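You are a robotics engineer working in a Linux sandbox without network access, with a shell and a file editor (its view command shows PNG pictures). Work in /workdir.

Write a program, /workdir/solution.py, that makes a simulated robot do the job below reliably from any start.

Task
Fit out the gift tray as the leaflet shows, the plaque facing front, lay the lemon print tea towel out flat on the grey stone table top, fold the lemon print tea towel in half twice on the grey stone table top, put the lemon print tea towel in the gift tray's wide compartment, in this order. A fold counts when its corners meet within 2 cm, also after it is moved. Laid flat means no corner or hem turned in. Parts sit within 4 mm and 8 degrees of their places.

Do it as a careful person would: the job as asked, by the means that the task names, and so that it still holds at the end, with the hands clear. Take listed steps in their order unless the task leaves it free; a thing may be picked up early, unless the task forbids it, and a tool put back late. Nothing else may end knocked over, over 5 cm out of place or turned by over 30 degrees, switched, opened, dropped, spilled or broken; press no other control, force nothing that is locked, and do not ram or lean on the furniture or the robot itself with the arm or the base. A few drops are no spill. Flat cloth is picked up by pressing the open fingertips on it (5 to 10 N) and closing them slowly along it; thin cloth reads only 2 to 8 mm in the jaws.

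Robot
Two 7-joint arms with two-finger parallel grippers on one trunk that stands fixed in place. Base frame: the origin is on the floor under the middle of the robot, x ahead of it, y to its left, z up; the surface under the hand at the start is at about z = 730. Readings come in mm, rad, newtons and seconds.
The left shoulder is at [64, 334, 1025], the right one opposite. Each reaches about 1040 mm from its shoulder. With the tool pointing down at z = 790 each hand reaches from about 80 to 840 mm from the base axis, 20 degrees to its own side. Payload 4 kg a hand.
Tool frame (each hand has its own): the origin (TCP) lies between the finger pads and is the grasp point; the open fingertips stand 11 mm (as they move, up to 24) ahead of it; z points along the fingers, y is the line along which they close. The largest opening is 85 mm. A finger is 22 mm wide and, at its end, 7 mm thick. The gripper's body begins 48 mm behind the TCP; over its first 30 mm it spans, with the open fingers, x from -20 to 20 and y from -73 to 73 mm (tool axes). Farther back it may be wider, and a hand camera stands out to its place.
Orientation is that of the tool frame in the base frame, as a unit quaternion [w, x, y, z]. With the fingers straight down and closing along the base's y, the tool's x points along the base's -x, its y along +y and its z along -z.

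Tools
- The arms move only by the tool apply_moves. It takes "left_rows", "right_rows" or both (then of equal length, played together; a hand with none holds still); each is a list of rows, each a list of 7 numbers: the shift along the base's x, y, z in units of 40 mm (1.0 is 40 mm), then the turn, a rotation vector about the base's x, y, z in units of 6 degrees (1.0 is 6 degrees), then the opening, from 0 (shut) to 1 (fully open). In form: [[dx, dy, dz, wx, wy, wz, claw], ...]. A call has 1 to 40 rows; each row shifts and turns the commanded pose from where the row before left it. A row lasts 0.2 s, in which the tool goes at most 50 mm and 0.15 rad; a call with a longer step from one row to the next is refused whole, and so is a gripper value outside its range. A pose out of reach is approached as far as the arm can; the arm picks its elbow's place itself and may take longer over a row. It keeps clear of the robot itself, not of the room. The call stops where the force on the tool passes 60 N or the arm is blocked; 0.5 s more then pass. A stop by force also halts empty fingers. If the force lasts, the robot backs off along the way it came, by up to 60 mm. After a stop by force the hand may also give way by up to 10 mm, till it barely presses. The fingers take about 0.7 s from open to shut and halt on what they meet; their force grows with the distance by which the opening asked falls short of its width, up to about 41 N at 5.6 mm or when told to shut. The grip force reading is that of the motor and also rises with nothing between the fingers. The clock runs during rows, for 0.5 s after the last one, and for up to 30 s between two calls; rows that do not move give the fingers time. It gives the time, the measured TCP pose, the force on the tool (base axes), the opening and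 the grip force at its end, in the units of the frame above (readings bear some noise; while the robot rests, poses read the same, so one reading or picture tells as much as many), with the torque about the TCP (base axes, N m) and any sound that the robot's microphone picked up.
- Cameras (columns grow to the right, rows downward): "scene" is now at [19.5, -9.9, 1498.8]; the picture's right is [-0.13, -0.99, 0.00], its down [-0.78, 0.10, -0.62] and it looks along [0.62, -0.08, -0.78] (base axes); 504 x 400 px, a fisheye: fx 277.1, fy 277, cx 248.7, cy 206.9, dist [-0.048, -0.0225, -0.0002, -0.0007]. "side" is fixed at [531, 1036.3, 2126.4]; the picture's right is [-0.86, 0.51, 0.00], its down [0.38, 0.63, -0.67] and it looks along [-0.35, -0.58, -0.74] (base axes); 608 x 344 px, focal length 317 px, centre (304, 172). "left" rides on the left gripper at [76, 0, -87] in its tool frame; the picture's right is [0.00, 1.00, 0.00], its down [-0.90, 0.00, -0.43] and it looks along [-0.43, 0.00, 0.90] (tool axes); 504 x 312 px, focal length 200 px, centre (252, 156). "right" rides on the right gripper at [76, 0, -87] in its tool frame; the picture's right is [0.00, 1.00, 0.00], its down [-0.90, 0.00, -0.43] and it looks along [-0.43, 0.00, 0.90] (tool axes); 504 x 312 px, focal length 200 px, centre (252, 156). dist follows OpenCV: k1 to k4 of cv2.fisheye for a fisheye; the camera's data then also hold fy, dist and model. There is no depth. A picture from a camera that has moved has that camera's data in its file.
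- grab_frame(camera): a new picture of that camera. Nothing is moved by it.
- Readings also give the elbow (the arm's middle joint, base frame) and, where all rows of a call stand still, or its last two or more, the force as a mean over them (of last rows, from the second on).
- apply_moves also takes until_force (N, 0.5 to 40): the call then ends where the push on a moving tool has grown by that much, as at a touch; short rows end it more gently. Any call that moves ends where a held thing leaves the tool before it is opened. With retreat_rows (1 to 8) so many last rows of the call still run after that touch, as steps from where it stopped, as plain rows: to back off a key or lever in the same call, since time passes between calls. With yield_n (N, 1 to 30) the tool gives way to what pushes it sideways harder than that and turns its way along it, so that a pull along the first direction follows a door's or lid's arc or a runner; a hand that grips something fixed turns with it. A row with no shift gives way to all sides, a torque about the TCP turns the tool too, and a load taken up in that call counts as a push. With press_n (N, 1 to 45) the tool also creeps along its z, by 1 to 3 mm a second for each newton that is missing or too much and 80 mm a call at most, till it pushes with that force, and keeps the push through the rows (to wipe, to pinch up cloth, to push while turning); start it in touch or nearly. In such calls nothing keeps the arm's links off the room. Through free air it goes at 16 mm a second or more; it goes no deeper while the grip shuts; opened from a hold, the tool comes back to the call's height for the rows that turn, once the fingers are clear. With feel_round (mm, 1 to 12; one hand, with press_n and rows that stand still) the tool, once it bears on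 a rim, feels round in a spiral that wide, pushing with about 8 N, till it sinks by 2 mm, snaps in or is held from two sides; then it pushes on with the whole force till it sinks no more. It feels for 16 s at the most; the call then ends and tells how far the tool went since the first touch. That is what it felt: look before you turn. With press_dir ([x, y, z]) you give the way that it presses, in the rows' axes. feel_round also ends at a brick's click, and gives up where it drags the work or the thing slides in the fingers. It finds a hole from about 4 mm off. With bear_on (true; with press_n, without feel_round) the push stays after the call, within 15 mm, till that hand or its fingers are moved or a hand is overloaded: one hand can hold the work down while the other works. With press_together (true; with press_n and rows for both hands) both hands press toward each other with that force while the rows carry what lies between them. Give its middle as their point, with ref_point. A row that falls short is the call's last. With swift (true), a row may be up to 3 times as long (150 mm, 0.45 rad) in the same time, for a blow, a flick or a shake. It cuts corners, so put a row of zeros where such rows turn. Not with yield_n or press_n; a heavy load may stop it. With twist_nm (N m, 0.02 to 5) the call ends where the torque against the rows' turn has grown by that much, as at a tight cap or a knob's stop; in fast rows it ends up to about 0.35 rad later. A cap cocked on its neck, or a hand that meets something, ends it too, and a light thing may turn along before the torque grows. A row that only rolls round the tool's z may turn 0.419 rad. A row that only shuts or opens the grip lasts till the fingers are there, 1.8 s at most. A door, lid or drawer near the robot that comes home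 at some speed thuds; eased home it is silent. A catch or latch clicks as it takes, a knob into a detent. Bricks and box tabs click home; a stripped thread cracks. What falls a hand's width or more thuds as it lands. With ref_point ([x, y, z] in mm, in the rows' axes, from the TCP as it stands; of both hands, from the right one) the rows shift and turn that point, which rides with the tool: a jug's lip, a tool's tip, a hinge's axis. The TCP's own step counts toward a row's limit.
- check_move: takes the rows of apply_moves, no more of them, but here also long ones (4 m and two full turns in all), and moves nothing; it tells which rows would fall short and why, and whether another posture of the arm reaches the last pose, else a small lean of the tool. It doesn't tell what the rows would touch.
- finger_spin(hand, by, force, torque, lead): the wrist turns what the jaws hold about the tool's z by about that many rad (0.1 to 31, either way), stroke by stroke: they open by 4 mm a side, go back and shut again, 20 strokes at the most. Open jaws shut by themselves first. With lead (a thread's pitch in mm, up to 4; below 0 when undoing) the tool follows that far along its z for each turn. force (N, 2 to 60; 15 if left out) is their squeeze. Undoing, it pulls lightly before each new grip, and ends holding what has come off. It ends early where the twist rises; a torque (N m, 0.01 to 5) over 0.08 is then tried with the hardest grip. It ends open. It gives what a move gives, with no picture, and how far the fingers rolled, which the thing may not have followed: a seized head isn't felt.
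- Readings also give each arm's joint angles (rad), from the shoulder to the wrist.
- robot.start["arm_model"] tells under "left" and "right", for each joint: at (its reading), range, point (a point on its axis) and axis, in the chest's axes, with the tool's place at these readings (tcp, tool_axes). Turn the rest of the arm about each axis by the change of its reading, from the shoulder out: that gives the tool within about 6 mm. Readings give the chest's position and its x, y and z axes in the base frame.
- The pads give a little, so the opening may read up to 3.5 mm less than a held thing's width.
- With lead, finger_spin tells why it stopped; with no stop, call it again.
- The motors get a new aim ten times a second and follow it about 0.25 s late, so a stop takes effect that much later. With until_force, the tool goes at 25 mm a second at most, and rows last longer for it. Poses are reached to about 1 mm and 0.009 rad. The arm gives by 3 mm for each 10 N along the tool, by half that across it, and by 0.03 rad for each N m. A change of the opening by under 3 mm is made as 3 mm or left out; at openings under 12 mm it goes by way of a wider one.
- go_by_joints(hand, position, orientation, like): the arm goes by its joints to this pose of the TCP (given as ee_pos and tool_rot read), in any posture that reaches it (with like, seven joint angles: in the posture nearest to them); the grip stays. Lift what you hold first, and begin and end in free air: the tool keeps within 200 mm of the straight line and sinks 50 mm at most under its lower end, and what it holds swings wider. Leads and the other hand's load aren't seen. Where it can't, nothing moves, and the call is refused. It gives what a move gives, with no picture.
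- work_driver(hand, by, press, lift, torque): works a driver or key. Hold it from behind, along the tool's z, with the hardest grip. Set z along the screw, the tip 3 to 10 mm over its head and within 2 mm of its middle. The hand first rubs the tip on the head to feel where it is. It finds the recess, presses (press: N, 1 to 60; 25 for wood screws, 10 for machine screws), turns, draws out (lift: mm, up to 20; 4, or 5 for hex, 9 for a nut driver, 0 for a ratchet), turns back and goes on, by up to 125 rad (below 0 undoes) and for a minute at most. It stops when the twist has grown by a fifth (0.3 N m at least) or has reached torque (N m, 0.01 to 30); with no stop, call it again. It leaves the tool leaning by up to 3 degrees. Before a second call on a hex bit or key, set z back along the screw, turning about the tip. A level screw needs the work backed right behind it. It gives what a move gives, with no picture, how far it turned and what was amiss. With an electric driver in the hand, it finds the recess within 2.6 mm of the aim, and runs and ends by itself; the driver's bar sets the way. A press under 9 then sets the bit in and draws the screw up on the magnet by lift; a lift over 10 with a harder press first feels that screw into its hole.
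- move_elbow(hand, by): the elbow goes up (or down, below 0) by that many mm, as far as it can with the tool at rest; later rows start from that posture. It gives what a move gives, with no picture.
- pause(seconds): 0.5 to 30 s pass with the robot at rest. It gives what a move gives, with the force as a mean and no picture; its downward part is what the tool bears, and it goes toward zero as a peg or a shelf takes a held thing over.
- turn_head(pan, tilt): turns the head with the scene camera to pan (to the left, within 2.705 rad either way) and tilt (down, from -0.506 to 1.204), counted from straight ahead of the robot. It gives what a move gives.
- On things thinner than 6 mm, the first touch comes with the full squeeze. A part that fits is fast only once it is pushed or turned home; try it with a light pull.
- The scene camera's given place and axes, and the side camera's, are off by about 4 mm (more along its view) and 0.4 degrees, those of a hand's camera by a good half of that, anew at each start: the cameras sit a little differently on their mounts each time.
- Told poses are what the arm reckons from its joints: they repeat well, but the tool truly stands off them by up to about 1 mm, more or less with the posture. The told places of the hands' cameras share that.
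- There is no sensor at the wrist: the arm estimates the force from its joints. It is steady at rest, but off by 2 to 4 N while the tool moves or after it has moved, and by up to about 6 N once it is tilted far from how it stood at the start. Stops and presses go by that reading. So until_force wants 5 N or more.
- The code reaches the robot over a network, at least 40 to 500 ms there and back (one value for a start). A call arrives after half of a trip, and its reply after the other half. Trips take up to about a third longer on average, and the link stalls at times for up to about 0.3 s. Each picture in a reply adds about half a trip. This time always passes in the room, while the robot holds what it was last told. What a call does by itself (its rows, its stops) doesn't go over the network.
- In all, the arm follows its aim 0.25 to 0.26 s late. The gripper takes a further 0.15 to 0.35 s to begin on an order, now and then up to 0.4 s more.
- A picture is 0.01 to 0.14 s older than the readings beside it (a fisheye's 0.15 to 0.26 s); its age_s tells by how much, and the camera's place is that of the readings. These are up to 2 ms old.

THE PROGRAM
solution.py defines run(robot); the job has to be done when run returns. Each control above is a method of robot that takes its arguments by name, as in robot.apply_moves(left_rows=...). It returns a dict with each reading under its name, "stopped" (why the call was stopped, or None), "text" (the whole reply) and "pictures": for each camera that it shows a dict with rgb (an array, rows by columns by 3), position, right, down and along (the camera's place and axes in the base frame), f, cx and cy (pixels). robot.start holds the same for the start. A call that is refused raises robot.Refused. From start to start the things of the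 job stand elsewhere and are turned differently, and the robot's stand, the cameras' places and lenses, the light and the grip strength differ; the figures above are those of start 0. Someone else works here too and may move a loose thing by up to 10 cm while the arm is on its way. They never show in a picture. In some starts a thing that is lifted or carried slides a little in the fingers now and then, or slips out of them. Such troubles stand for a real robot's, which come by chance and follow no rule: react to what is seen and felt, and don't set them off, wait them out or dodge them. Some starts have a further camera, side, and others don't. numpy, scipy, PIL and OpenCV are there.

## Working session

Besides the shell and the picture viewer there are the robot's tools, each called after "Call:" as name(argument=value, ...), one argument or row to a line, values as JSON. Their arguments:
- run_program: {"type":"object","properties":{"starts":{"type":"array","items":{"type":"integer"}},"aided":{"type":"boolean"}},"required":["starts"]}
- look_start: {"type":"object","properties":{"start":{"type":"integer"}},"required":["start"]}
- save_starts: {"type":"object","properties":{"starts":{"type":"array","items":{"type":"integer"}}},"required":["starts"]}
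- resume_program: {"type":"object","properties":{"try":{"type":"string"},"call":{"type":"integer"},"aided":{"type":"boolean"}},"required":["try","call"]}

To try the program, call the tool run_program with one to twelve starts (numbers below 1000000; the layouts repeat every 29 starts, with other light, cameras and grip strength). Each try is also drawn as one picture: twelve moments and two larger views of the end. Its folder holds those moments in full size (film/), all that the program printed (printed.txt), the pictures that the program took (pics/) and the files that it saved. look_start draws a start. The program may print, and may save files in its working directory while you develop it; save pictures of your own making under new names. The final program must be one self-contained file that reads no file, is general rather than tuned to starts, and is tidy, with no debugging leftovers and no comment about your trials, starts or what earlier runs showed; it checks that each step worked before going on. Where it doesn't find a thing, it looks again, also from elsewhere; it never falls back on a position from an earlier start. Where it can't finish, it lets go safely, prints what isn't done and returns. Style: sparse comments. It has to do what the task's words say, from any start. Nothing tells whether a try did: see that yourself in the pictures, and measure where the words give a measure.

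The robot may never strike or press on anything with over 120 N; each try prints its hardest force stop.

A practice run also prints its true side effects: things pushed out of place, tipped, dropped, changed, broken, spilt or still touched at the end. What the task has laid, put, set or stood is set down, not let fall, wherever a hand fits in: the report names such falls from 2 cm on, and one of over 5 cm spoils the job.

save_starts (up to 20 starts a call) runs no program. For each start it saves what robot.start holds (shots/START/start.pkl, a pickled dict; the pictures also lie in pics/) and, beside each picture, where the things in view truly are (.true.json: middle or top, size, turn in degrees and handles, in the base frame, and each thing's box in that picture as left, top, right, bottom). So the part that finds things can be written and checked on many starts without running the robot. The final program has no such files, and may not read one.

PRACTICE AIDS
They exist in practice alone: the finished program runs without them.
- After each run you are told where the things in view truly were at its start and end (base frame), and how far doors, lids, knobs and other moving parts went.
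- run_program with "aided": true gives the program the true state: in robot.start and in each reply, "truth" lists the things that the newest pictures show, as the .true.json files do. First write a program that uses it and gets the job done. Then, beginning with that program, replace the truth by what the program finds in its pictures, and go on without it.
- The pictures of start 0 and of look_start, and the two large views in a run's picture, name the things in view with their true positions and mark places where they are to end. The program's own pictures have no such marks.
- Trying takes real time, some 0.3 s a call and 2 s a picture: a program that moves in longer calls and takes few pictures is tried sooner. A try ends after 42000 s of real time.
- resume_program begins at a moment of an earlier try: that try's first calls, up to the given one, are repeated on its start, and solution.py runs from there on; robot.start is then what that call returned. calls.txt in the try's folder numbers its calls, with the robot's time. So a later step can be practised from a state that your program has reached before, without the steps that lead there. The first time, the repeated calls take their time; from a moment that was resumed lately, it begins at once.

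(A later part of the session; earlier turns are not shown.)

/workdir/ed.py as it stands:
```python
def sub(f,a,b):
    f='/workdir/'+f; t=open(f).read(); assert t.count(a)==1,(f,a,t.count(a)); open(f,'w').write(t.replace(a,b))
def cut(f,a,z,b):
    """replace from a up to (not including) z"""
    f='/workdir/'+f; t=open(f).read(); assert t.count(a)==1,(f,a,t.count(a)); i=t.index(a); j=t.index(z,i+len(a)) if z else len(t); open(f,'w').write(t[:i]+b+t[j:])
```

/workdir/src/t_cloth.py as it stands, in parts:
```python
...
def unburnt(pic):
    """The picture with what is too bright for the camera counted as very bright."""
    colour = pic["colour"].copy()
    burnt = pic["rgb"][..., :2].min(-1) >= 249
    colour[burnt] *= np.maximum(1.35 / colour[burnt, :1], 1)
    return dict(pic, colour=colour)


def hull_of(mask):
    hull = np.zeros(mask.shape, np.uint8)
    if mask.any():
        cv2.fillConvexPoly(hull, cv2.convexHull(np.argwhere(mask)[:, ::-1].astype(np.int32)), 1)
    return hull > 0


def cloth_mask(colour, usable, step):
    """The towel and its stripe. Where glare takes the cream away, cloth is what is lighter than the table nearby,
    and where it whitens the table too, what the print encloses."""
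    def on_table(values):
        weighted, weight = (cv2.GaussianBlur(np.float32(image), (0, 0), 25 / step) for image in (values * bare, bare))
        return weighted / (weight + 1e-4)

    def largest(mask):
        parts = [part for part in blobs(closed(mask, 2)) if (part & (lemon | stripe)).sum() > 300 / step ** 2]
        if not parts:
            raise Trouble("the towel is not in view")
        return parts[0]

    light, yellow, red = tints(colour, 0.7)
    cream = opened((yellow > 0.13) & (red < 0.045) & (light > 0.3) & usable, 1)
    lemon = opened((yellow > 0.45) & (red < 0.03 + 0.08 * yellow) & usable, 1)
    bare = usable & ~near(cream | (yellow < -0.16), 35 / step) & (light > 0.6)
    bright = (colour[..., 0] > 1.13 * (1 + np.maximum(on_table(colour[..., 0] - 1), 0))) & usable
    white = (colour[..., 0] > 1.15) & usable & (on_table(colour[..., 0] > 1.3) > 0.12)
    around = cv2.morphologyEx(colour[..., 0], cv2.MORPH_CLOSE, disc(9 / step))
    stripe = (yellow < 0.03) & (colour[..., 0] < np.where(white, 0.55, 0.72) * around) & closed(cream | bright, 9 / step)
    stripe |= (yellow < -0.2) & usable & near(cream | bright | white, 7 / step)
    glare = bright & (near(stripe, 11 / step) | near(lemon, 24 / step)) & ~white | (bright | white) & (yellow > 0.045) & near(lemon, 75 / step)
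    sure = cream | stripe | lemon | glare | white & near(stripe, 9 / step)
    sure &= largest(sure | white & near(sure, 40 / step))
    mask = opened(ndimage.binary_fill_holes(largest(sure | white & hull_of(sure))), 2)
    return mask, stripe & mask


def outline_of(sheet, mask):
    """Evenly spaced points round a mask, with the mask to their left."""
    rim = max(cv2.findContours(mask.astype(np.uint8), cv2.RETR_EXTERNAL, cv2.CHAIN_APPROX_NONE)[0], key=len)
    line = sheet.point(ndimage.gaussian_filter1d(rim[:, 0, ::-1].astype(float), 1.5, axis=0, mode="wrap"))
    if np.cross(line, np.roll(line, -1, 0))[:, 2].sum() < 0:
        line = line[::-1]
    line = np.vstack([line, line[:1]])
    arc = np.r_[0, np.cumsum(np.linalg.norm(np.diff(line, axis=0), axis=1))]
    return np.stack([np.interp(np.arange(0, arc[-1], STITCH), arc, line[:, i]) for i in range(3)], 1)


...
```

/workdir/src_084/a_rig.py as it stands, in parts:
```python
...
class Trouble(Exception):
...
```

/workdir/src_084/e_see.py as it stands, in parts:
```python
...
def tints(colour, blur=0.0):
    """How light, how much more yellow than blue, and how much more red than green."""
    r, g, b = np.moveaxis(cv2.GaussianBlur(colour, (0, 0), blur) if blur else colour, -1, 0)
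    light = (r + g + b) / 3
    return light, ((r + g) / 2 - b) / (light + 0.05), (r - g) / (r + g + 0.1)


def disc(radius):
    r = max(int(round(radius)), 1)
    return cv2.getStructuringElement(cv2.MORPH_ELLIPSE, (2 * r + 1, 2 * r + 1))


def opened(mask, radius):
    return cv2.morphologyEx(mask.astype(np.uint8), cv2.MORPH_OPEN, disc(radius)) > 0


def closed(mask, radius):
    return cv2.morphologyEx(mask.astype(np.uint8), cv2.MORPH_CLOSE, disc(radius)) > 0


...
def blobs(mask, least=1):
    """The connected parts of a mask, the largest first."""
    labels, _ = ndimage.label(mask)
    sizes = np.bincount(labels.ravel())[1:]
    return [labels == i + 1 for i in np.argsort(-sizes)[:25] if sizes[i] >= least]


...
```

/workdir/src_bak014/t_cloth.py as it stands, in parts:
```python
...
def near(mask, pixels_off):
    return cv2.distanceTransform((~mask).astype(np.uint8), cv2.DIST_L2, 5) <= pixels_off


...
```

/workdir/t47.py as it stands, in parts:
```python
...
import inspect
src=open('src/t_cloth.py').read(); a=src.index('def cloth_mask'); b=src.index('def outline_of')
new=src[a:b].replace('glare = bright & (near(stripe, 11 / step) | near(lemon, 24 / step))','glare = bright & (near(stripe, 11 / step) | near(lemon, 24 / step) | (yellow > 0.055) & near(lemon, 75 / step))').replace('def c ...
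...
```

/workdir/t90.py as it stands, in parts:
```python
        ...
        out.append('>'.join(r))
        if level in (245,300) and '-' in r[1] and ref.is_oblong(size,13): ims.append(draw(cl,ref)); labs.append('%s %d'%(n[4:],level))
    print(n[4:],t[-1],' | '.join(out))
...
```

```bash
cd /workdir && python3 - <<'E'
from ed import *
f='src/t_cloth.py'
sub(f,'''    burnt = pic["rgb"][..., :2].min(-1) >= 249
''','''    burnt, pale = pic["rgb"][..., :2].min(-1) >= 249, pic["rgb"][..., 2] >= 249
    colour[pale, 2] = colour[pale].max(-1)
''')
cut(f,'def cloth_mask','def outline_of','''def cloth_mask(colour, usable, step):
    """The towel and its stripe. Where glare takes the cream away, cloth is what is lighter than the table nearby,
    and where it whitens the table too, what the print encloses."""
    def largest(mask):
        parts = [part for part in blobs(closed(mask, 2)) if (part & (lemon | stripe)).sum() > 300 / step ** 2]
        if not parts:
            raise Trouble("the towel is not in view")
        return parts[0]

    light, yellow, red = tints(colour, 0.7)
    cream = opened((yellow > 0.13) & (red < 0.045) & (light > 0.3) & usable, 1)
    lemon = opened((yellow > 0.45) & (red < 0.03 + 0.08 * yellow) & usable, 1)
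    bare = usable & ~near(cream | (yellow < -0.16) & (light < 1), 35 / step) & (light > 0.6)
    ground, weight = (cv2.GaussianBlur(np.float32(image), (0, 0), 25 / step) + 1e-4 for image in (colour[..., 0] * bare, bare))
    bright = (colour[..., 0] > 1.13 * np.maximum(ground / weight, 1)) & usable
    white = near(colour[..., 0] > 1.3, 3 / step) & usable
    around = cv2.morphologyEx(colour[..., 0], cv2.MORPH_CLOSE, disc(9 / step))
    stripe = (yellow < 0.03) & (colour[..., 0] < 0.72 * around) & closed(cream | bright | white, 9 / step)
    stripe |= (yellow < -0.2) & usable & near(cream | bright | white, 7 / step)
    dazzled = near(opened(bare & (colour[..., 0] > 1.3), 3), 90 / step) & near(white, 6 / step)
    stripe &= ~dazzled | (yellow < -0.15) & (colour[..., 0] < 0.8)
    glare = bright & (near(stripe, 11 / step) | near(lemon, 24 / step)) & ~dazzled | white & near(stripe, 8 / step)
    sure = cream | stripe | lemon | glare | (bright | white) & (yellow > 0.045 + 0.03 * dazzled) & near(lemon, 75 / step)
    sure = opened(closed(sure, 1), 1) & largest(sure | white & near(sure, 30 / step))
    mask = opened(ndimage.binary_fill_holes(largest(sure | white & hull_of(sure))), 2)
    return mask, stripe & mask


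''')
E
sed -i "s/level in (245,300)/level in (225,245,300)/" t90.py; python3 t90.py
```

```text
193 1  0+ 0> 4+ 3 | 20+ 0> 4+ 2 | 99- 0> 9+ 2 | 99-99> 8+ 0 | 99-99> 9- 0
196 1  0+ 0> 3+ 0 | 85-99> 6+ 1 | 89-99> 7+ 2 | 99-99> 7+ 1 | 99-99> 7+ 1
203 1  0- 0> 3- 2 |  8- 7> 3- 2 | 99-99>20- 1 | 99-99> 6- 1 | 99-99> 7- 2
218 1  0- 0> 2- 0 | 50- 4> 4- 1 | 99- 3>10+10 | 98-99>70- 9 | 99-99>10+ 8
221 1  0+ 0> 2+ 0 |  2+ 2> 3+ 1 | 52- 1> 5+ 0 | 99-99> 8+ 1 | 99-99> 7+ 1
223 1  0+ 0> 2+ 1 | 37- 3> 3+ 0 | 99-99>10+ 0 | 99-99> 7+ 0 | 99-99> 7+ 0
226 1  0+ 0> 2+ 1 |  1+ 1> 3+ 2 | 74-99> 3+ 2 | 93-99> 6+ 1 | 99-99> 6+ 0
227 1  0+ 0> 3+ 3 |  5+ 0> 3+ 3 | 99-32> 8+ 0 | 99-55>99- 1 | 99-99>10+ 1
228 1  0+ 0> 2+ 0 | 43-99> 3+ 3 | 92-99> 4+ 1 | 99-99>12- 2 | 99-99>11+ 1
196 2  0+ 0> 2+ 0 | 99-99> 9+ 7 | 99-99>11+11 | 99-99>10+11 | 99-99>10+10
217 2  0+ 0> 1+ 0 | 17+ 1> 4+ 2 | 99-99>11+10 | 99-99>12+12 | 99-99>13-10
218 2  0+ 0> 2+ 2 | 38- 0> 4+ 2 | 99-35>26- 2 | 99-99>10+ 3 | 99-99>29- 3
221 2  0+ 0> 2+ 1 | 45-99> 2+ 1 | 99-48> 9+ 6 | 97-99>10+11 | 99-99>11+10
222 2  0+ 0> 3+ 2 |  2+ 1> 5+ 0 | 99-99>40- 0 | 99-99>21+ 1 | 99-99>29- 9
224 2  0+ 0> 0+ 0 |  1+ 0> 1+ 1 | 31-99> 2+ 1 | 99-23> 3+ 1 | 99-99> 8+ 7
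226 2  0+ 0> 2+ 1 |  1+ 0> 2+ 1 | 60- 8> 3+ 1 | 86-99> 9+ 1 | 99-99> 6+ 1
227 2  0+ 0> 3+ 2 | 18+ 0>10+ 2 | 99-34>35- 1 | 99-99>66- 5 | 99-99>37- 7
```

View /workdir/v/b.png

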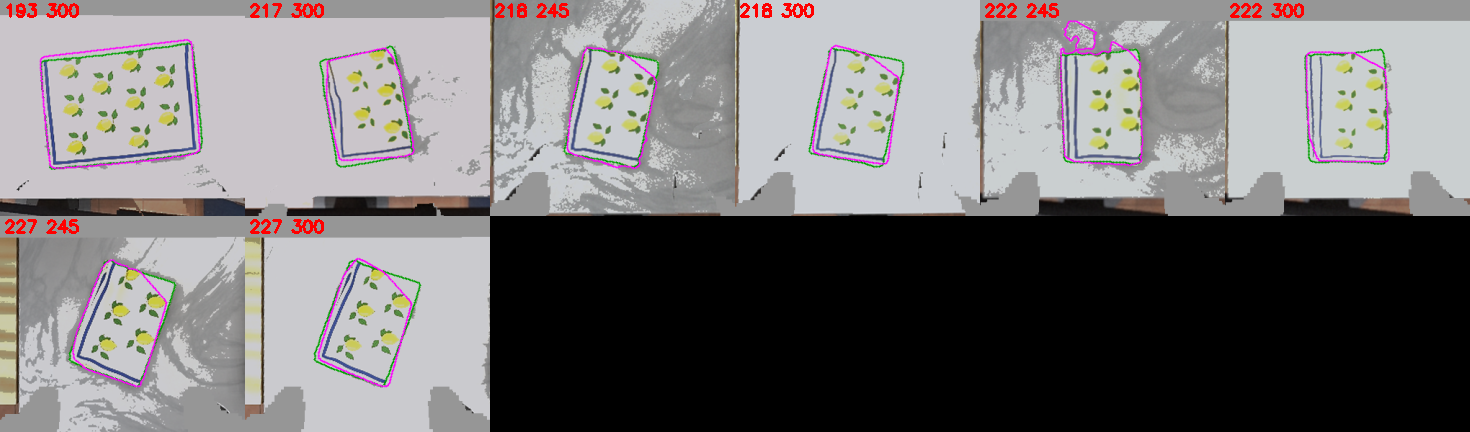

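```bash
cd /workdir; ls; wc -l src/*.py; cat src/v_fold.py
```

```text
__pycache__
base0.py
build.py
checks.pkl
cl.py
cloths.py
cm.py
cp.py
cz.py
dev.py
e1.py
ed.py
ex.sh
exp_head.py
exp_towel.py
exp_tray.py
fake.py
fk2.py
hv.py
iktest.py
jt.py
keep
last.py
leaflets.pkl
lg.py
lg2.py
lib.py
lint.py
lt.py
mont.py
old
out.txt
pics
pv.py
rf.sh
rm.sh
ro.sh
rs.sh
runs
sa.py
sb.py
shots
show.py
sim
sn.py
solution.py
src
src_070
src_081
src_082
src_083
src_084
src_bak014
src_bak021
src_bak034
src_bak042
src_bak049
src_bak068
start0
summ.py
summ.txt
sv.py
sz.py
t1.py
t10.py
t11.py
t12.py
t13.py
t14.py
t15.py
t16.py
t17.py
t18.py
t19.py
t2.py
t20.py
t21.py
t22.py
t23.py
t24.py
t25.py
t26.py
t27.py
t28.py
t29.py
t3.py
t30.py
t31.py
t32.py
t33.py
t34.py
t35.py
t36.py
t37.py
t38.py
t39.py
t4.py
t40.py
t41.py
t42.py
t43.py
t44.py
t45.py
t46.py
t47.py
t48.py
t49.py
t5.py
t50.py
t51.py
t52.py
t53.py
t6.py
t60.py
t61.py
t62.py
t63.py
t64.py
t65.py
t66.py
t67.py
t68.py
t69.py
t7.py
t70.py
t71.py
t72.py
t73.py
t74.py
t75.py
t76.py
t77.py
t78.py
t79.py
t8.py
t80.py
t81.py
t82.py
t83.py
t84.py
t85.py
t86.py
t87.py
t88.py
t89.py
t9.py
t90.py
tc.py
tr.sh
truth.py
tt.sh
tv.py
tw.sh
v
x1.py
x10.py
x11.py
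x12.py
x13.py
x14.py
x15.py
x16.py
x17.py
x18.py
x19.py
x2.py
x20.py
x21.py
x22.py
x23.py
x24.py
x25.py
x3.py
x30.py
x31.py
x32.py
x33.py
x34.py
x35.py
x36.py
x37.py
x4.py
x5.py
x6.py
x6h.py
x7.py
x7b.py
x8.py
x9.py
x_.py
xc.py
xk.py
xx.py
xy.py
   162 src/a_rig.py
    35 src/b_cam.py
   167 src/c_arm.py
   152 src/d_motion.py
   139 src/e_see.py
    94 src/f_fit.py
   221 src/g_scene.py
   281 src/h_parts.py
   326 src/i_fitter.py
    91 src/s_slide.py
   238 src/t_cloth.py
   413 src/u_towel.py
   314 src/v_fold.py
    15 src/z_run.py
  2648 total


SLANT, BITE, EAR = 50.0, 24.0, 31.0
CUFF, DEEP_CUFF, STRADDLE = 41.0, 54.0, 78.0
TWO_LAYERS, FOUR_LAYERS, WAD = 2.2, 3.7, 9.5
HALVED, QUARTERED = (225, 316), (232, 160)
ARC = ((0.9, 0.18), (0.55, 0.56), (0.15, 0.83), (-0.2, 0.8), (-0.55, 0.58), (-0.8, 0.3), (-0.94, 0.11), (-1, -0.03))
WIDE = np.array([-46.0, 0.0, 0.0])
INTO_TRAY = ((-70, 215), (0, 210), (14, 178), (2, 135), (-60, 60), (-95, 30))


def leaning(toward, degrees):
    """The lean of a hand whose body tips this way."""
    return np.radians(degrees) * left_of(toward)


class Flap:
    """The half of the once folded towel that is turned over: its hem runs from the folded edge to the open corner."""

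    def __init__(self, hem, goal):
        self.hem, self.goal, self.length = hem, goal, norm(hem[1] - hem[0])
        self.along = unit(hem[1] - hem[0])
        self.out = left_of(self.along) * np.sign(left_of(self.along) @ (hem[0] - goal[0]))
        self.yaw = heading(-self.along)

    def astride(self, s, opening, spin=0.0, depth=BITE, height=1.5, slant=SLANT):
        """A slanted pose with one fingertip on the table under the hem."""
        R = joined(self.yaw, leaning(self.out, slant))
        R = turn(R[:, 2], spin * np.sign(np.cross(R[:, 2], UP) @ self.along)) @ R
        up = R[:, 1] * np.sign(R[2, 1])
        nose = self.hem[0] + s * self.along - depth * self.out + (7 * up[2] + 11 * abs(R[2, 0]) + height) * UP
        return nose + opening / 2 * up - tip_ahead(opening) * R[:, 2], R, opening / JAW

    def across(self, tip):
        """The points of the hem and of the opposite side that lie abreast of a fingertip."""
        share = (tip - self.hem[0]) @ self.along / self.length
        return [ends[0] + share * (ends[1] - ends[0]) for ends in (self.hem, self.goal)]

    def over(self, h, tip, arc, end=None):
        """Stops on the arc that takes a point of the flap to its mirror image, or shifted so that they end above a given point."""
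        a, b = self.across(tip)
        radius, leans = (tip - (a + b) / 2) @ unit(a - b), (-30, 0, SLANT) if h == "right" else (-45, 0, 0)
        centre = (a + b) / 2 if end is None else end + radius * unit(a - b)
        return [(centre + radius * x * unit(a - b) + (radius * z + 13) * UP, self.yaw, leaning(self.out, np.interp(x, (-0.8, 0.2, 0.95), leans)))
                for x, z in arc]


class Folder(Spreader):
    """Folds the spread towel twice."""

    pack = None

    def landing(self, place):
        """How far ahead in this frame the hems first come down: a good way back, but on the table."""
        return max(-LONG / 4 - 80, 14 - self.table.into(place.out([[0, -SHORT / 2, 0], [0, SHORT / 2, 0]]))[:, 0].min())

    def folding_places(self):
        """Places for the first fold, those first where the second is easiest."""
        def strain(place):
            flap = Flap(*(place.out([[LONG / 4, y, 0], [-LONG / 4, y, 0]]) for y in (-SHORT / 2, SHORT / 2)))
            threading = max(self.cost("right", *flap.astride(*stop)[:2], stop[1]) for stop in ((70, 68, 40, -35), (200, 34)))
            turning = self.way_cost({h: flap.over(h, flap.hem[0] - BITE * flap.out + s * flap.along, ARC[::7]) for h, s in zip(HANDS, (22, 200))})
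            pinching = self.pinch_cost("left", flap.hem[0] - BITE * flap.out, flap.yaw + 90)[0]
            return turning + threading + pinching + max(self.landing(place) + LONG / 4 + 55, 0) / 40
        places = [Place([x, y, self.floor()], 13) for x in (420, 440, 460, 480) for y in (-35, -10, -60, 15, -80, -100)]
        return sorted((place for place in places if self.has_room(place, -self.landing(place), LONG / 2 + 70, SHORT - 30)), key=strain)[:4]

    def first_fold(self, cloth):
        """Lifted along its middle line, the halves hang evenly and are laid down together; a crimped corner is safer in the lower."""
        corners = cloth.squared()
        a, b, c, d = np.roll(corners, int(norm(corners[0] - corners[1]) < norm(corners[1] - corners[2])), 0)
        ends, hang = cloth.across((a + b) / 2, (c + d) / 2, INSET + 1), (LONG - PINCH) / 2
        pairs = [pair + 2 * left_of(unit(pair[0] - pair[1])) for pair in (ends, ends[::-1])]
        safer = [pair for pair in pairs if all((tip - cloth.middle) @ left_of(pair[1] - pair[0]) > 0 for tip in self.crimped)]
        lays = [(place, drape(self.landing(place), hang - LONG / 4, hang)) for place in self.folding_places()]
        lift = self.best_lift(safer, lays)[1] or self.best_lift(pairs, lays)[1]
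        if lift is None:
            self.loosen(cloth)
            raise Trouble("the hands do not reach the towel together")
        self.pinch_both(lift, (PINCH, 58, 66), (a + d - b - c) / 2 @ unit(ends[1] - ends[0]) - 3.5)
        self.carry(lift.rise(), 24)
        self.carry(lift.onward(), 24)
        self.let_go(HANDS, 26)
        self.pack = lift.place

    def edge_pinch(self, h, edge, out, yaw, cuff):
        """One finger holds the cloth down while the other, rolled down onto the table, pushes its edge in till all layers rise."""
        def pose(gap):
            return self.holding(h, edge + (gap / 2 - cuff) * out, yaw, leaning(out, 3.1 * min(CUFF / cuff, 1)), True)
        self.stand_on({h: pose(cuff + 7)}, cuff + 7)
        claws = closing(cuff + 7)
        poses = [pose(max(claw * JAW, 6)) for claw in np.r_[claws[0], claws]]
        self.play({h: [(at(p, self.aim[h][0][2]), R, claw) for (p, R), claw in zip(poses, claws)]}, press_n=8, press_dir=DOWN)

    def stand_by(self, flap, h):
        self.travel(h, *flap.astride(75, 68, 40, -40, 30)[:2], self.floor() + 130, 68)

    def trace(self, flap, h, start, end, drawn_in):
        """The other hand lifts the folded corner that it holds till this one has all hems between its fingers; a thick pack
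        is first covered by the upper finger. Then the corner is pinned down, and this hand slides along the hems and grips their end."""
        helper, depth = other(h), BITE + 9 + drawn_in
        tip, yaw = at(self.tip(helper), self.floor()), self.yaw(helper)
        lifted = [(tip + (ahead + drawn_in / 3) * flap.along + z * (UP - (15 - drawn_in) / 60 * flap.out), yaw, leaning(-flap.out, lean))
                  for ahead, z, lean in ((1, 25, 5), (17, 64, 22), (7, 38, 22), (1, 12, 21))]
        if drawn_in:
            self.carry({helper: lifted[3:]}, 15)
            self.go(h, *flap.astride(start + 8, JAW, 30, -7, slant=45), step=15)
        self.carry({helper: lifted[bool(drawn_in):2]}, 15)
        entry = flap.astride(start + 4, JAW, 32, depth - 25) if drawn_in else flap.astride(start, 68, 40, -30)
        self.move({h: [entry, flap.astride(start, 68, 40, depth)]}, step=12)
        self.move({h: [flap.astride(start + 16, 54, 22, depth - 2), flap.astride(start + 26, 36, 0, depth - 6)],
                   **self.posed({helper: lifted[2:]})}, step=8)
        self.touch(helper, self.aim[helper][0] - 20 * UP)
        self.go(h, *flap.astride(end, 34), step=10)
        gaps = [34, 34, 28, 22, 16, 11, 0, 0, 0]
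        self.play({h: [(*flap.astride(end, max(a, 3))[:2], b / JAW) for a, b in zip(gaps, gaps[1:])]})

    def has_all(self, flap, h):
        """Whether bare table shows under a slanted hand when it lifts the hems a little."""
        p, under = self.aim[h][0], Place(at(self.tip(h), self.floor()), heading(flap.out))
        self.go(h, p + 24 * UP, step=8)
        colour, seen = Sheet(under, (0, -14), (18, 14), 1.5).draw([self.frame(h)], 2)
        self.go(h, p, step=8)
        return (seen & (abs(tints(colour, 1)[1]) > 0.15)).sum() <= 0.4 * seen.sum()

    def brush_off(self, h, way):
        """Opens a hand and topples the ridge that it held this way."""
        p, R = self.aim[h]
        self.move({h: [(p + s * way + z * UP, R, 30 / JAW) for s, z in ((0, 3), (8, 4), (16, 4), (55, 5), (60, 50))]}, step=12)

    def slip_off(self, h):
        """A slanted hand raises its upper finger and draws back from under the cloth."""
        p, R = self.aim[h]
        up = R[:, 1] * np.sign(R[2, 1])
        steps = ((0.1, 0), (7, 0), (11, 0), (11, 12), (11, 24), (11, 36), (11, 50), (11, 70))
        self.play({h: [(p + rise * up - back * R[:, 2], R, 26 / JAW) for rise, back in steps]})

    def unroll(self, h, way, opening):
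        """Opens a hand so that only the rear finger moves, and sweeps what it held flat this way."""
        p, R = self.aim[h]
        rear = (3 - opening / 2) * R[:, 1] * np.sign(R[:, 1] @ way)
        self.play({h: [(p + t * rear, R, opening / JAW) for t in (0.01, 0.7, 1)]})
        self.move({h: [(p + rear + x * way + z * UP, R) for x, z in ((12, 4), (48, 7), (60, 50))]}, step=15)

    def turn_over(self, flap, bite):
        """Just before they come down, the hands see where the corners of the lower half have slid to."""
        tips = {h: self.tip(h) for h in HANDS}
        self.carry({h: flap.over(h, tips[h], ARC[:-2]) for h in HANDS}, 20)
        lower = Flap([self.cloth_in([self.frame(h)]).outermost(corner, -SIDE[h] * flap.along - flap.out, 50)
                      for h, corner in zip(HANDS, flap.goal)], flap.hem)
        end = lower.length - min((flap.hem[1] - tips["right"]) @ flap.along, 30) - 1
        spots = {"left": (max(24, end - norm(tips["left"] - tips["right"]) - 4), CUFF + 1), "right": (end, bite)}
        self.carry({h: flap.over(h, tips[h], ARC[-2:], lower.hem[0] + s * lower.along - depth * lower.out) for h, (s, depth) in spots.items()}, 15)
        self.unroll("left", lower.out, 38)
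        self.unroll("right", lower.out, 26)

    def folded(self, size, slack, bulge=13):
        """Checks the towel's shape and that its top layer reaches the open corners."""
        cloth = self.view_bed(self.pack.origin, 380)
        if not cloth.is_oblong(size, bulge) or max(norm(cloth.recess(k)) for k in ((0, 3) if size == HALVED else (3,))) > slack:
            raise Trouble("the corners of the fold do not meet")
        return cloth

    def take_corner(self, slack):
        """Gives the flap as it lies once the right hand has both its layers close to their corner, and how deep it has them."""
        for attempt in range(4):
            a, b, c, d = self.folded(HALVED, slack + 4 * attempt, 28 if attempt else 13).squared()
            flap, width = Flap([b, a], [c, d]), norm(a - d)
            self.stand_by(flap, "right")
            self.edge_pinch("left", b - BITE * flap.out, -flap.along, flap.yaw + 90, DEEP_CUFF)
            if FOUR_LAYERS * (attempt < 2) < self.width("left") < WAD + 2 * attempt:
                self.trace(flap, "right", DEEP_CUFF + 18, flap.length - EAR, 0)
            self.brush_off("left", -flap.along)
            if TWO_LAYERS < self.width("right") < WAD:
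                cloth = self.cloth_seen("left", (a + b + 2 * (c + d)) / 6, 330, self.pack.yaw + np.array([0, 20]), False)
                _, b, c, d = cloth.squared()
                sides = [unit(cloth.rim(d + (width - clear) * unit(b - c), unit(c - d)) - d) for clear in (65, 90)]
                flap, tip = Flap([b, d + width * max(sides, key=lambda side: side @ (d - c))], [c, d]), self.tip("right")
                if (flap.hem[1] - tip) @ flap.along < EAR + 3:
                    return flap, (cloth.rim(tip + 30 * flap.out - 50 * flap.along, -flap.out) - tip) @ flap.out
            if self.width("right") < 20:
                self.slip_off("right")
        raise Trouble("the fingers do not get both layers of the towel")

    def second_fold(self, slack):
        flap, bite = self.take_corner(slack)
        self.edge_pinch("left", flap.hem[0] + 22 * flap.along, flap.out, flap.yaw, CUFF)
        self.turn_over(flap, np.clip(10 + 0.75 * bite, 12, 37))
        self.pack = Place(sum(flap.goal) / 2 + SHORT / 4 * flap.out, heading(flap.out))


class Packer(Folder):
    """Lays the folded towel in the tray, which is slid within reach of both hands for that."""

    def __init__(self, robot):
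        super().__init__(robot)
        self.homes, self.served = {}, False

    def clear_bed(self):
        self.homes = {"tray": self.tray, "board": self.board}
        self.shift_board(self.table.inner([625, self.table.into(self.board.origin)[1], 0], -90))

    def swivel(self, cloth):
        """Turns the folded towel under the fingertips till the left hand gets at its hems."""
        middle = cloth.box()[0]
        goal = Place(at([max(middle.origin[0], 465), middle.origin[1]], self.floor()), -17)
        (p, R), (q, S) = (self.holding("right", at(place.origin, self.floor() - TIP + tip_ahead(JAW)), place.yaw + 90, level=True)
                          for place in (middle, goal))
        self.stand_on({"right": (p, R)}, JAW)
        self.move({"right": [(self.aim["right"][0] + q - p, S)]}, step=8, swing=3, press_n=5, press_dir=DOWN)
        self.go("right", self.aim["right"][0] + 60 * UP)
        self.pack = goal

    def squeeze(self, h, spot, yaw):
        """The fingers stand on the table on both sides of a corner and push its edges together, so that all layers rise."""
        p, R = self.pinch_cost(h, spot, yaw, STRADDLE)[1]
        self.stand_on({h: (p, R)}, STRADDLE)
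        claws = np.repeat(closing(STRADDLE), 2)[1:-3]
        with suppress(Slipped):
            self.play({h: [(at(p, self.aim[h][0][2] + tip_ahead(gap) - tip_ahead(STRADDLE)), R, claw)
                           for gap, claw in zip(np.r_[STRADDLE, STRADDLE, claws * JAW], claws)]}, press_n=6, press_dir=DOWN)

    def take_pack(self, slack):
        """The right hand takes the folded corner, the left all four open ones."""
        for attempt in range(4):
            a, b, c, d = self.folded(QUARTERED, slack, 30).squared()
            flap = Flap([c, d], [b, a])
            inward = unit(flap.along - flap.out)
            self.stand_by(flap, "left")
            with suppress(Slipped):
                self.squeeze("right", c + (26 + 2 * attempt) * inward, heading(-inward))
                self.trace(flap, "left", 62, flap.length - EAR - 5, 15)
                if self.has_all(flap, "left") and self.width("left") > FOUR_LAYERS and self.width("right") > TWO_LAYERS:
                    return flap
            self.let_go(["right"], 50, 50)
            self.slip_off("left")
        raise Trouble("the fingers do not get all layers of the folded towel")

    def serving(self, span):
        """The stops at which the hands, this far apart on the hems, lay the towel down from the divider on."""
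        tray = self.tray
        return {"left": [(tray.out([x, 7 - span / 2, z]), tray.yaw + 90, leaning(-tray.R[:, 0], 40)) for x, z in INTO_TRAY],
                "right": [(tray.out([x, 7 + span / 2, z]), tray.yaw + 135, UPRIGHT) for x, z in INTO_TRAY]}

    def lift_in(self, flap):
        tips = {h: self.tip(h) for h in HANDS}
        place, _, rim = self.tray_by_rim(self.gaze(self.tray.origin))
        if rim.mean() > 0.38 and norm(place.origin - self.tray.origin) > 22:
            self.set_tray(place)
        ways = self.serving(norm((tips["left"] - tips["right"])[:2]))
        self.carry({h: [(tips[h] - x * flap.out + z * UP, self.yaw(h), leaning(flap.out, lean * (h == "left")))
                        for x, z, lean in ((4, 30, SLANT), (55, 140, 40), (110, 205, 40))] + ways[h][:2] for h in HANDS}, 22)
        self.carry({h: way[2:] for h, way in ways.items()}, 15)
        self.slip_off("left")
        self.let_go(HANDS, 44)

    def view_tray(self):
        self.withdraw()
        self.wait("left")
        pic = self.look("right", self.tray.out(WIDE), 360, self.tray.yaw + np.array([90, 75, 105]))
        sheet = Sheet(self.tray, (-330, -260), (200, 260), 1.5)
        cloth = Cloth(sheet, *sheet.draw([unburnt(pic)], 12), True)
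        return cloth, abs(self.tray.into(sheet.points) - WIDE)[..., :2]

    def stow(self, slack):
        self.swivel(self.folded(QUARTERED, slack + 2))
        self.served = True
        self.find_tray()
        if self.way_cost(self.serving(175)) > 0.75:
            self.shift_tray(Place([470, -420, self.floor()], -90))
        self.lift_in(self.take_pack(slack + 3))
        cloth, off = self.view_tray()
        corner = np.linalg.norm(cloth.quad() - self.tray.out([-141, -128, 0]), axis=1).argmin()
        if (off[cloth.mask] < (103, 136)).all(1).mean() < 0.9 or norm(cloth.recess(corner)) > slack + 3:
            raise Trouble("the towel does not lie neatly in the wide compartment")

    def take_out(self):
        """Clears the wide compartment and the table for a new start."""
        for attempt in range(3):
            with suppress(Trouble):
                cloth, off = self.view_tray()
                depth = cloth.depth * (off < (60, 70)).all(-1)
                if depth.max() < 15:
                    break
                spot = cloth.sheet.points.reshape(-1, 3)[depth.argmax()] + (TRAY_FLOOR + 5) * UP
                self.pinch({"right": self.holding("right", spot, self.tray.yaw + 90, level=True)}, PINCH)
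                self.draw_out("right")
        self.return_tray()

    def return_tray(self):
        self.shift_tray(self.homes["tray"])
        self.served = False

    def pack_towel(self):
        """Whatever does not come out neat is spread out and folded again."""
        for slack in (16, 16, 16, 17, 17, 18, 19, 20, 20, 20):
            try:
                self.put_down()
                if self.served:
                    self.take_out()
                self.first_fold(self.spread())
                self.second_fold(slack)
                return self.stow(slack)
            except Lost:
                raise
            except Trouble as trouble:
                last = trouble
        raise last

    def tidy(self):
        self.return_tray()
        self.shift_board(self.homes["board"])
        for h in HANDS:
            self.park(h, 30)
```

```bash
cd /workdir; cat src/t_cloth.py; cat src/z_run.py
```

```text
LONG, SHORT = 450.0, 314.0
STITCH, STRIPE, INSET, FLAP = 3.0, 14.0, 17.0, 53.0


def left_of(d):
    return np.cross(UP, d)


def unburnt(pic):
    """The picture with what is too bright for the camera counted as very bright."""
    colour = pic["colour"].copy()
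    burnt, pale = pic["rgb"][..., :2].min(-1) >= 249, pic["rgb"][..., 2] >= 249
    colour[pale, 2] = colour[pale].max(-1)
    colour[burnt] *= np.maximum(1.35 / colour[burnt, :1], 1)
    return dict(pic, colour=colour)


def hull_of(mask):
    hull = np.zeros(mask.shape, np.uint8)
    if mask.any():
        cv2.fillConvexPoly(hull, cv2.convexHull(np.argwhere(mask)[:, ::-1].astype(np.int32)), 1)
    return hull > 0


def cloth_mask(colour, usable, step):
    """The towel and its stripe. Where glare takes the cream away, cloth is what is lighter than the table nearby,
    and where it whitens the table too, what the print encloses."""
    def largest(mask):
        parts = [part for part in blobs(closed(mask, 2)) if (part & (lemon | stripe)).sum() > 300 / step ** 2]
        if not parts:
            raise Trouble("the towel is not in view")
        return parts[0]

    light, yellow, red = tints(colour, 0.7)
    cream = opened((yellow > 0.13) & (red < 0.045) & (light > 0.3) & usable, 1)
    lemon = opened((yellow > 0.45) & (red < 0.03 + 0.08 * yellow) & usable, 1)
    bare = usable & ~near(cream | (yellow < -0.16) & (light < 1), 35 / step) & (light > 0.6)
    ground, weight = (cv2.GaussianBlur(np.float32(image), (0, 0), 25 / step) + 1e-4 for image in (colour[..., 0] * bare, bare))
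    bright = (colour[..., 0] > 1.13 * np.maximum(ground / weight, 1)) & usable
    white = near(colour[..., 0] > 1.3, 3 / step) & usable
    around = cv2.morphologyEx(colour[..., 0], cv2.MORPH_CLOSE, disc(9 / step))
    stripe = (yellow < 0.03) & (colour[..., 0] < 0.72 * around) & closed(cream | bright | white, 9 / step)
    stripe |= (yellow < -0.2) & usable & near(cream | bright | white, 7 / step)
    dazzled = near(opened(bare & (colour[..., 0] > 1.3), 3), 90 / step) & near(white, 6 / step)
    stripe &= ~dazzled | (yellow < -0.15) & (colour[..., 0] < 0.8)
    glare = bright & (near(stripe, 11 / step) | near(lemon, 24 / step)) & ~dazzled | white & near(stripe, 8 / step)
    sure = cream | stripe | lemon | glare | (bright | white) & (yellow > 0.045 + 0.03 * dazzled) & near(lemon, 75 / step)
    sure = opened(closed(sure, 1), 1) & largest(sure | white & near(sure, 30 / step))
    mask = opened(ndimage.binary_fill_holes(largest(sure | white & hull_of(sure))), 2)
    return mask, stripe & mask


def outline_of(sheet, mask):
    """Evenly spaced points round a mask, with the mask to their left."""
    rim = max(cv2.findContours(mask.astype(np.uint8), cv2.RETR_EXTERNAL, cv2.CHAIN_APPROX_NONE)[0], key=len)
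    line = sheet.point(ndimage.gaussian_filter1d(rim[:, 0, ::-1].astype(float), 1.5, axis=0, mode="wrap"))
    if np.cross(line, np.roll(line, -1, 0))[:, 2].sum() < 0:
        line = line[::-1]
    line = np.vstack([line, line[:1]])
    arc = np.r_[0, np.cumsum(np.linalg.norm(np.diff(line, axis=0), axis=1))]
    return np.stack([np.interp(np.arange(0, arc[-1], STITCH), arc, line[:, i]) for i in range(3)], 1)


class Nook:
    """A point of the outline with the ways onward and back from it; true for a corner of the towel itself."""

    def __init__(self, index, tip, onward, back, true):
        self.index, self.tip, self.onward, self.back, self.true = index, tip, onward, back, true
        self.inward = unit(onward + back + 0.2 * left_of(onward - back))


class Line:
    """Two points to hang the towel from, left and right as seen toward its nearer end, with the flap between them and that end."""

    def __init__(self, left, right, flap, cost):
        self.ends, self.flap, self.cost = (left, right), flap, cost
        wide = norm(left - right) > SHORT + 10
        self.width, self.length = (LONG, SHORT) if wide else (SHORT, LONG)
        self.pairs = [self.ends] if flap else [self.ends, self.ends[::-1]]

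    def flip(self):
        """Makes it a line by which the towel is laid on its other face."""
        self.pairs, self.flap = [self.ends[::-1]], 0


class Cloth:
    """The towel as it shows from above: its outline, where that is a hem with its blue stripe, and its corners."""

    def __init__(self, sheet, colour, seen, allowed):
        self.sheet, self.colour, self.seen = sheet, colour, seen
        self.mask, self.stripe = cloth_mask(colour, seen & allowed, sheet.step)
        self.area = self.mask.sum() * sheet.step ** 2
        self.middle = sheet.points[self.mask].mean(0)
        self.depth = cv2.distanceTransform(self.mask.astype(np.uint8), cv2.DIST_L2, 5) * sheet.step
        self.outline = outline_of(sheet, self.mask)
        way = unit(self.shifted(4) - self.shifted(-4))
        inside = self.outline + np.arange(5, 22, 1.5)[:, None, None] * left_of(way)
        striped = sheet.sample(self.stripe, inside).max(0) > 0.4
        self.hemmed = ndimage.uniform_filter1d(striped.astype(float), 11, mode="wrap") > 0.55
        a, b = unit(self.outline - self.shifted(-13)), unit(self.shifted(13) - self.outline)
        self.bend = np.degrees(np.arctan2(np.cross(a, b)[:, 2], (a * b).sum(1)))
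        peaks = (self.bend > 52) & (self.bend == ndimage.maximum_filter1d(self.bend, 41, mode="wrap"))
        self.tips = [self.nook_at(k) for k in np.flatnonzero(peaks)]
        self.corners = [nook for nook in self.tips if nook.true]

    def shifted(self, count):
        return np.roll(self.outline, -count, 0)

    def nook_at(self, k):
        n, runs = len(self.outline), (np.arange(3, 24), -np.arange(3, 24))
        ways = [unit(self.outline[(k + run[15:]) % n].mean(0) - self.outline[(k + run[:5]) % n].mean(0)) for run in runs]
        true = min(self.hemmed[(k + run) % n].mean() for run in runs) > 0.7
        return Nook(k, self.outline[k], *ways, bool(true))

    def hem_lines(self):
        """For each end of the towel, the line nearest to it that joins two straight hems, if there is one."""
        spots = np.flatnonzero(ndimage.minimum_filter1d(self.hemmed, 19, mode="wrap") & (abs(self.bend) < 16))
        if not len(spots):
            return
        points, ways = self.outline[spots], unit(self.shifted(10) - self.shifted(-10))[spots]
        along, across = (np.einsum("knx,kx->kn", self.outline - points[:, None], axis) for axis in (ways, left_of(ways)))
        ahead, behind = ((sense * along * (across < 45)).max(1) for sense in (1, -1))
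        chords, forward = points - points[:, None], unit(ways[:, None] - ways)
        skew = abs((unit(chords) * forward).sum(-1))
        fits = (ways @ ways.T < -0.85) & ((chords * left_of(forward)).sum(-1) > 220) & (skew < 0.2)
        fits &= (np.minimum(ahead[:, None], behind) >= FLAP) & (np.maximum(ahead[:, None], behind) < 0.36 * (ahead + behind))
        while fits.any():
            i, j = np.unravel_index(np.where(fits, ahead[:, None] + behind + 100 * skew, np.inf).argmin(), fits.shape)
            end = np.roll(self.hemmed, -spots[i])[:(spots[j] - spots[i]) % len(self.outline)]
            sharp = sum(norm(corner.tip - points[k]) < 80 and self.blunt(corner) < 10 for corner in self.corners for k in (i, j))
            flap = max(ahead[i], behind[j])
            yield Line(*(points[k] + INSET * left_of(ways[k]) for k in (j, i)), flap, flap / 20 - 2 * sharp - 3 * end.mean())
            fits &= forward @ forward[i, j] < 0.7

    def tip_lines(self, opening):
        """Lines between two outermost points; good ones are long, have little cloth ahead and hems behind them."""
        n, run = len(self.outline), np.arange(5, 40)
        for j, i in {tuple(int(np.argmax(self.outline @ direction(yaw + off))) for off in (50, -50)) for yaw in range(0, 360, 15)}:
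            left, right = self.outline[[j, i]]
            forward = left_of(unit(right - left))
            worth = min(norm(left - right), SHORT) - max(norm(left - right) - LONG, 0) * 3 - 2 * ((self.outline - left) @ forward).max()
            worth += 90 * (self.hemmed[(j + run) % n].mean() + self.hemmed[i - run].mean())
            worth += 60 * sum(norm(corner.tip - tip) < 25 for corner in self.corners for tip in (left, right))
            yield Line(*(self.room_for(tip, forward, opening) for tip in (left, right)), 0, 20 - worth / 40)

    def room_for(self, tip, way, opening):
        """The point nearest to a tip at which both open fingertips stand on the cloth."""
        grid = np.stack(np.meshgrid(np.arange(-90, 91, 2.0), np.arange(-90, 91, 2.0), [0.0]), -1).reshape(-1, 3)
        feet = np.array([s * (opening / 2 + 6) * way + t * 9 * left_of(way) for s in (-1, 1) for t in (-1, 1)])
        depth = self.sheet.sample(self.depth, tip + grid[:, None] + feet).min(1)
        return tip + grid[np.argmin(np.linalg.norm(grid, axis=1) + 1000 * (depth < 2))]

    def box(self):
        """The least rectangle round the outline: its frame, with y the axis nearer to the base's y, and its size."""
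        middle, size, angle = cv2.minAreaRect(self.outline[:, :2].astype(np.float32))
        quarters = int(round(angle / 90))
        return Place(at(middle, self.middle[2]), angle - 90 * quarters), np.roll(size, quarters)

    def quad(self):
        """The four outermost points: near right, far right, far left, near left."""
        flat = self.box()[0].into(self.outline)
        return self.outline[np.argmax(flat[:, :2] @ np.array([[-1, 1, 1, -1], [-1, -1, 1, 1]]), 0)]

    def squared(self, reach=32):
        """The same corners, taken where the sides next to them would meet."""
        quad, corners = self.quad(), []
        for corner, before, after in zip(quad, np.roll(quad, 1, 0), np.roll(quad, -1, 0)):
            ways = unit([before - corner, after - corner])
            normals = np.array([left_of(way) for way in ways])[:, :2]
            points = np.array([self.rim(corner + reach * way, inward)[:2] for way, inward in zip(ways, ways[::-1])])
            corners.append(at(np.linalg.pinv(normals) @ (normals * points).sum(1), corner[2]))
        return np.array(corners)

    def rim(self, point, inward):
        """Where the line through a point close to the outline crosses it."""
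        line = self.outline - point
        close = (abs(line @ left_of(inward)) < 9) & (abs(line @ inward) < 60)
        return point + inward * (np.median(line[close] @ inward) if close.any() else 0)

    def outermost(self, point, way, radius):
        """The point of the outline round this one that lies farthest this way."""
        close = self.outline[np.linalg.norm(self.outline - point, axis=1) < radius]
        best = max(close, key=lambda p: p @ way, default=point)
        return best if norm(best - point) < radius - 2 * STITCH else point

    def across(self, a, b, inset):
        """On the line through two points close to the outline, the two that lie this far within it."""
        return np.array([self.rim(p, unit(q - p)) + inset * unit(q - p) for p, q in ((a, b), (b, a))])

    def recess(self, k):
        """How far the corner of the top layer, known by its stripe, stays behind this one of the four outermost."""
        corner, after, _, before = np.roll(self.squared(), -k, 0)
        ways, depths, offsets = unit([before - corner, after - corner]), np.arange(5, 62.0), []
        for way, inward in zip(ways, ways[::-1]):
            share = self.sheet.sample(self.stripe, corner + depths[:, None, None] * inward + np.arange(36, 68.0)[:, None] * way).mean(1)
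            offsets.append(max(depths[share > 0.45], default=np.inf) - STRIPE)
        return 1.4 * np.array(offsets)

    def blunt(self, corner):
        """How far a corner stays behind the point where its two hems would meet."""
        n = len(self.outline)
        a, b = (self.outline[(corner.index + run) % n].mean(0) for run in (np.arange(8, 24), -np.arange(8, 24)))
        normals = np.array([left_of(corner.onward), left_of(corner.back)])[:, :2]
        meet = np.linalg.lstsq(normals, [normals[0] @ a[:2], normals[1] @ b[:2]], rcond=None)[0]
        return float((corner.tip[:2] - meet) @ corner.inward[:2])

    def mitres(self):
        """For an open towel: frames at the points where its hems meet, with x inward."""
        sharp = [corner.tip - self.blunt(corner) * corner.inward for corner in self.corners]
        tips = np.array([next((p for p in sharp if norm(p - tip) < 45), tip) for tip in self.squared(65)])
        return [Place(tip, heading(unit(a - tip) + unit(b - tip))) for tip, a, b in zip(tips, np.roll(tips, 1, 0), np.roll(tips, -1, 0))]

    def is_open(self):
        return len(self.corners) > 1 and self.hemmed.mean() > 0.87 and self.area > max(0.6 * LONG * SHORT, 0.8 * self.box()[1].prod())

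    def gathers(self):
        """For an open towel: by how much its most gathered side is short, and two points between which to pull that out."""
        tips = np.array([place.origin for place in self.mitres()])
        sides = np.linalg.norm(np.roll(tips, -1, 0) - tips, axis=1)
        short = np.maximum(np.roll([LONG, SHORT] * 2, int(sides[1::2].sum() > sides[::2].sum())) - sides, 1)
        k = short.argmax()
        a, b, c, d = np.roll(tips, -k, 0)
        share = max(short[k - 2] / (short[k] + short[k - 2]), 0.1)
        return short[k], self.across(a + share * (d - a), b + share * (c - b), 10)

    def is_oblong(self, size, slack):
        corners = self.squared()
        sides = np.linalg.norm(np.roll(corners, -1, 0) - corners, axis=1)
        return abs(sides + 4 - np.tile(size, 2)).max() < slack + 4 and abs(self.area / self.box()[1].prod() - 1) < 0.14

    def shows_all(self, blunt):
        """Whether all hems and corners lie open."""
        return len(self.corners) == 4 and self.hemmed.mean() > 0.98 and max(map(self.blunt, self.corners)) < blunt

    def is_smooth(self, slack):
        return self.is_open() and self.gathers()[0] < slack


def run(robot):
    job = Packer(robot)
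    steps = [("fit out the tray", job.fit_out), ("make room on the table", job.clear_bed),
             ("lay out the towel, fold it twice and put it in the tray", job.pack_towel), ("slide the tray and the board back", job.tidy)]
    try:
        while steps:
            steps[0][1]()
            del steps[0]
    except (Trouble, robot.Refused) as trouble:
        print(f"Not done: {'; '.join(name for name, _ in steps)} ({trouble}).")
        for step in (job.put_down, job.return_tray) if job.homes else (job.clear_hands,) if job.table else ():
            with suppress(Trouble, robot.Refused):
                step()
```

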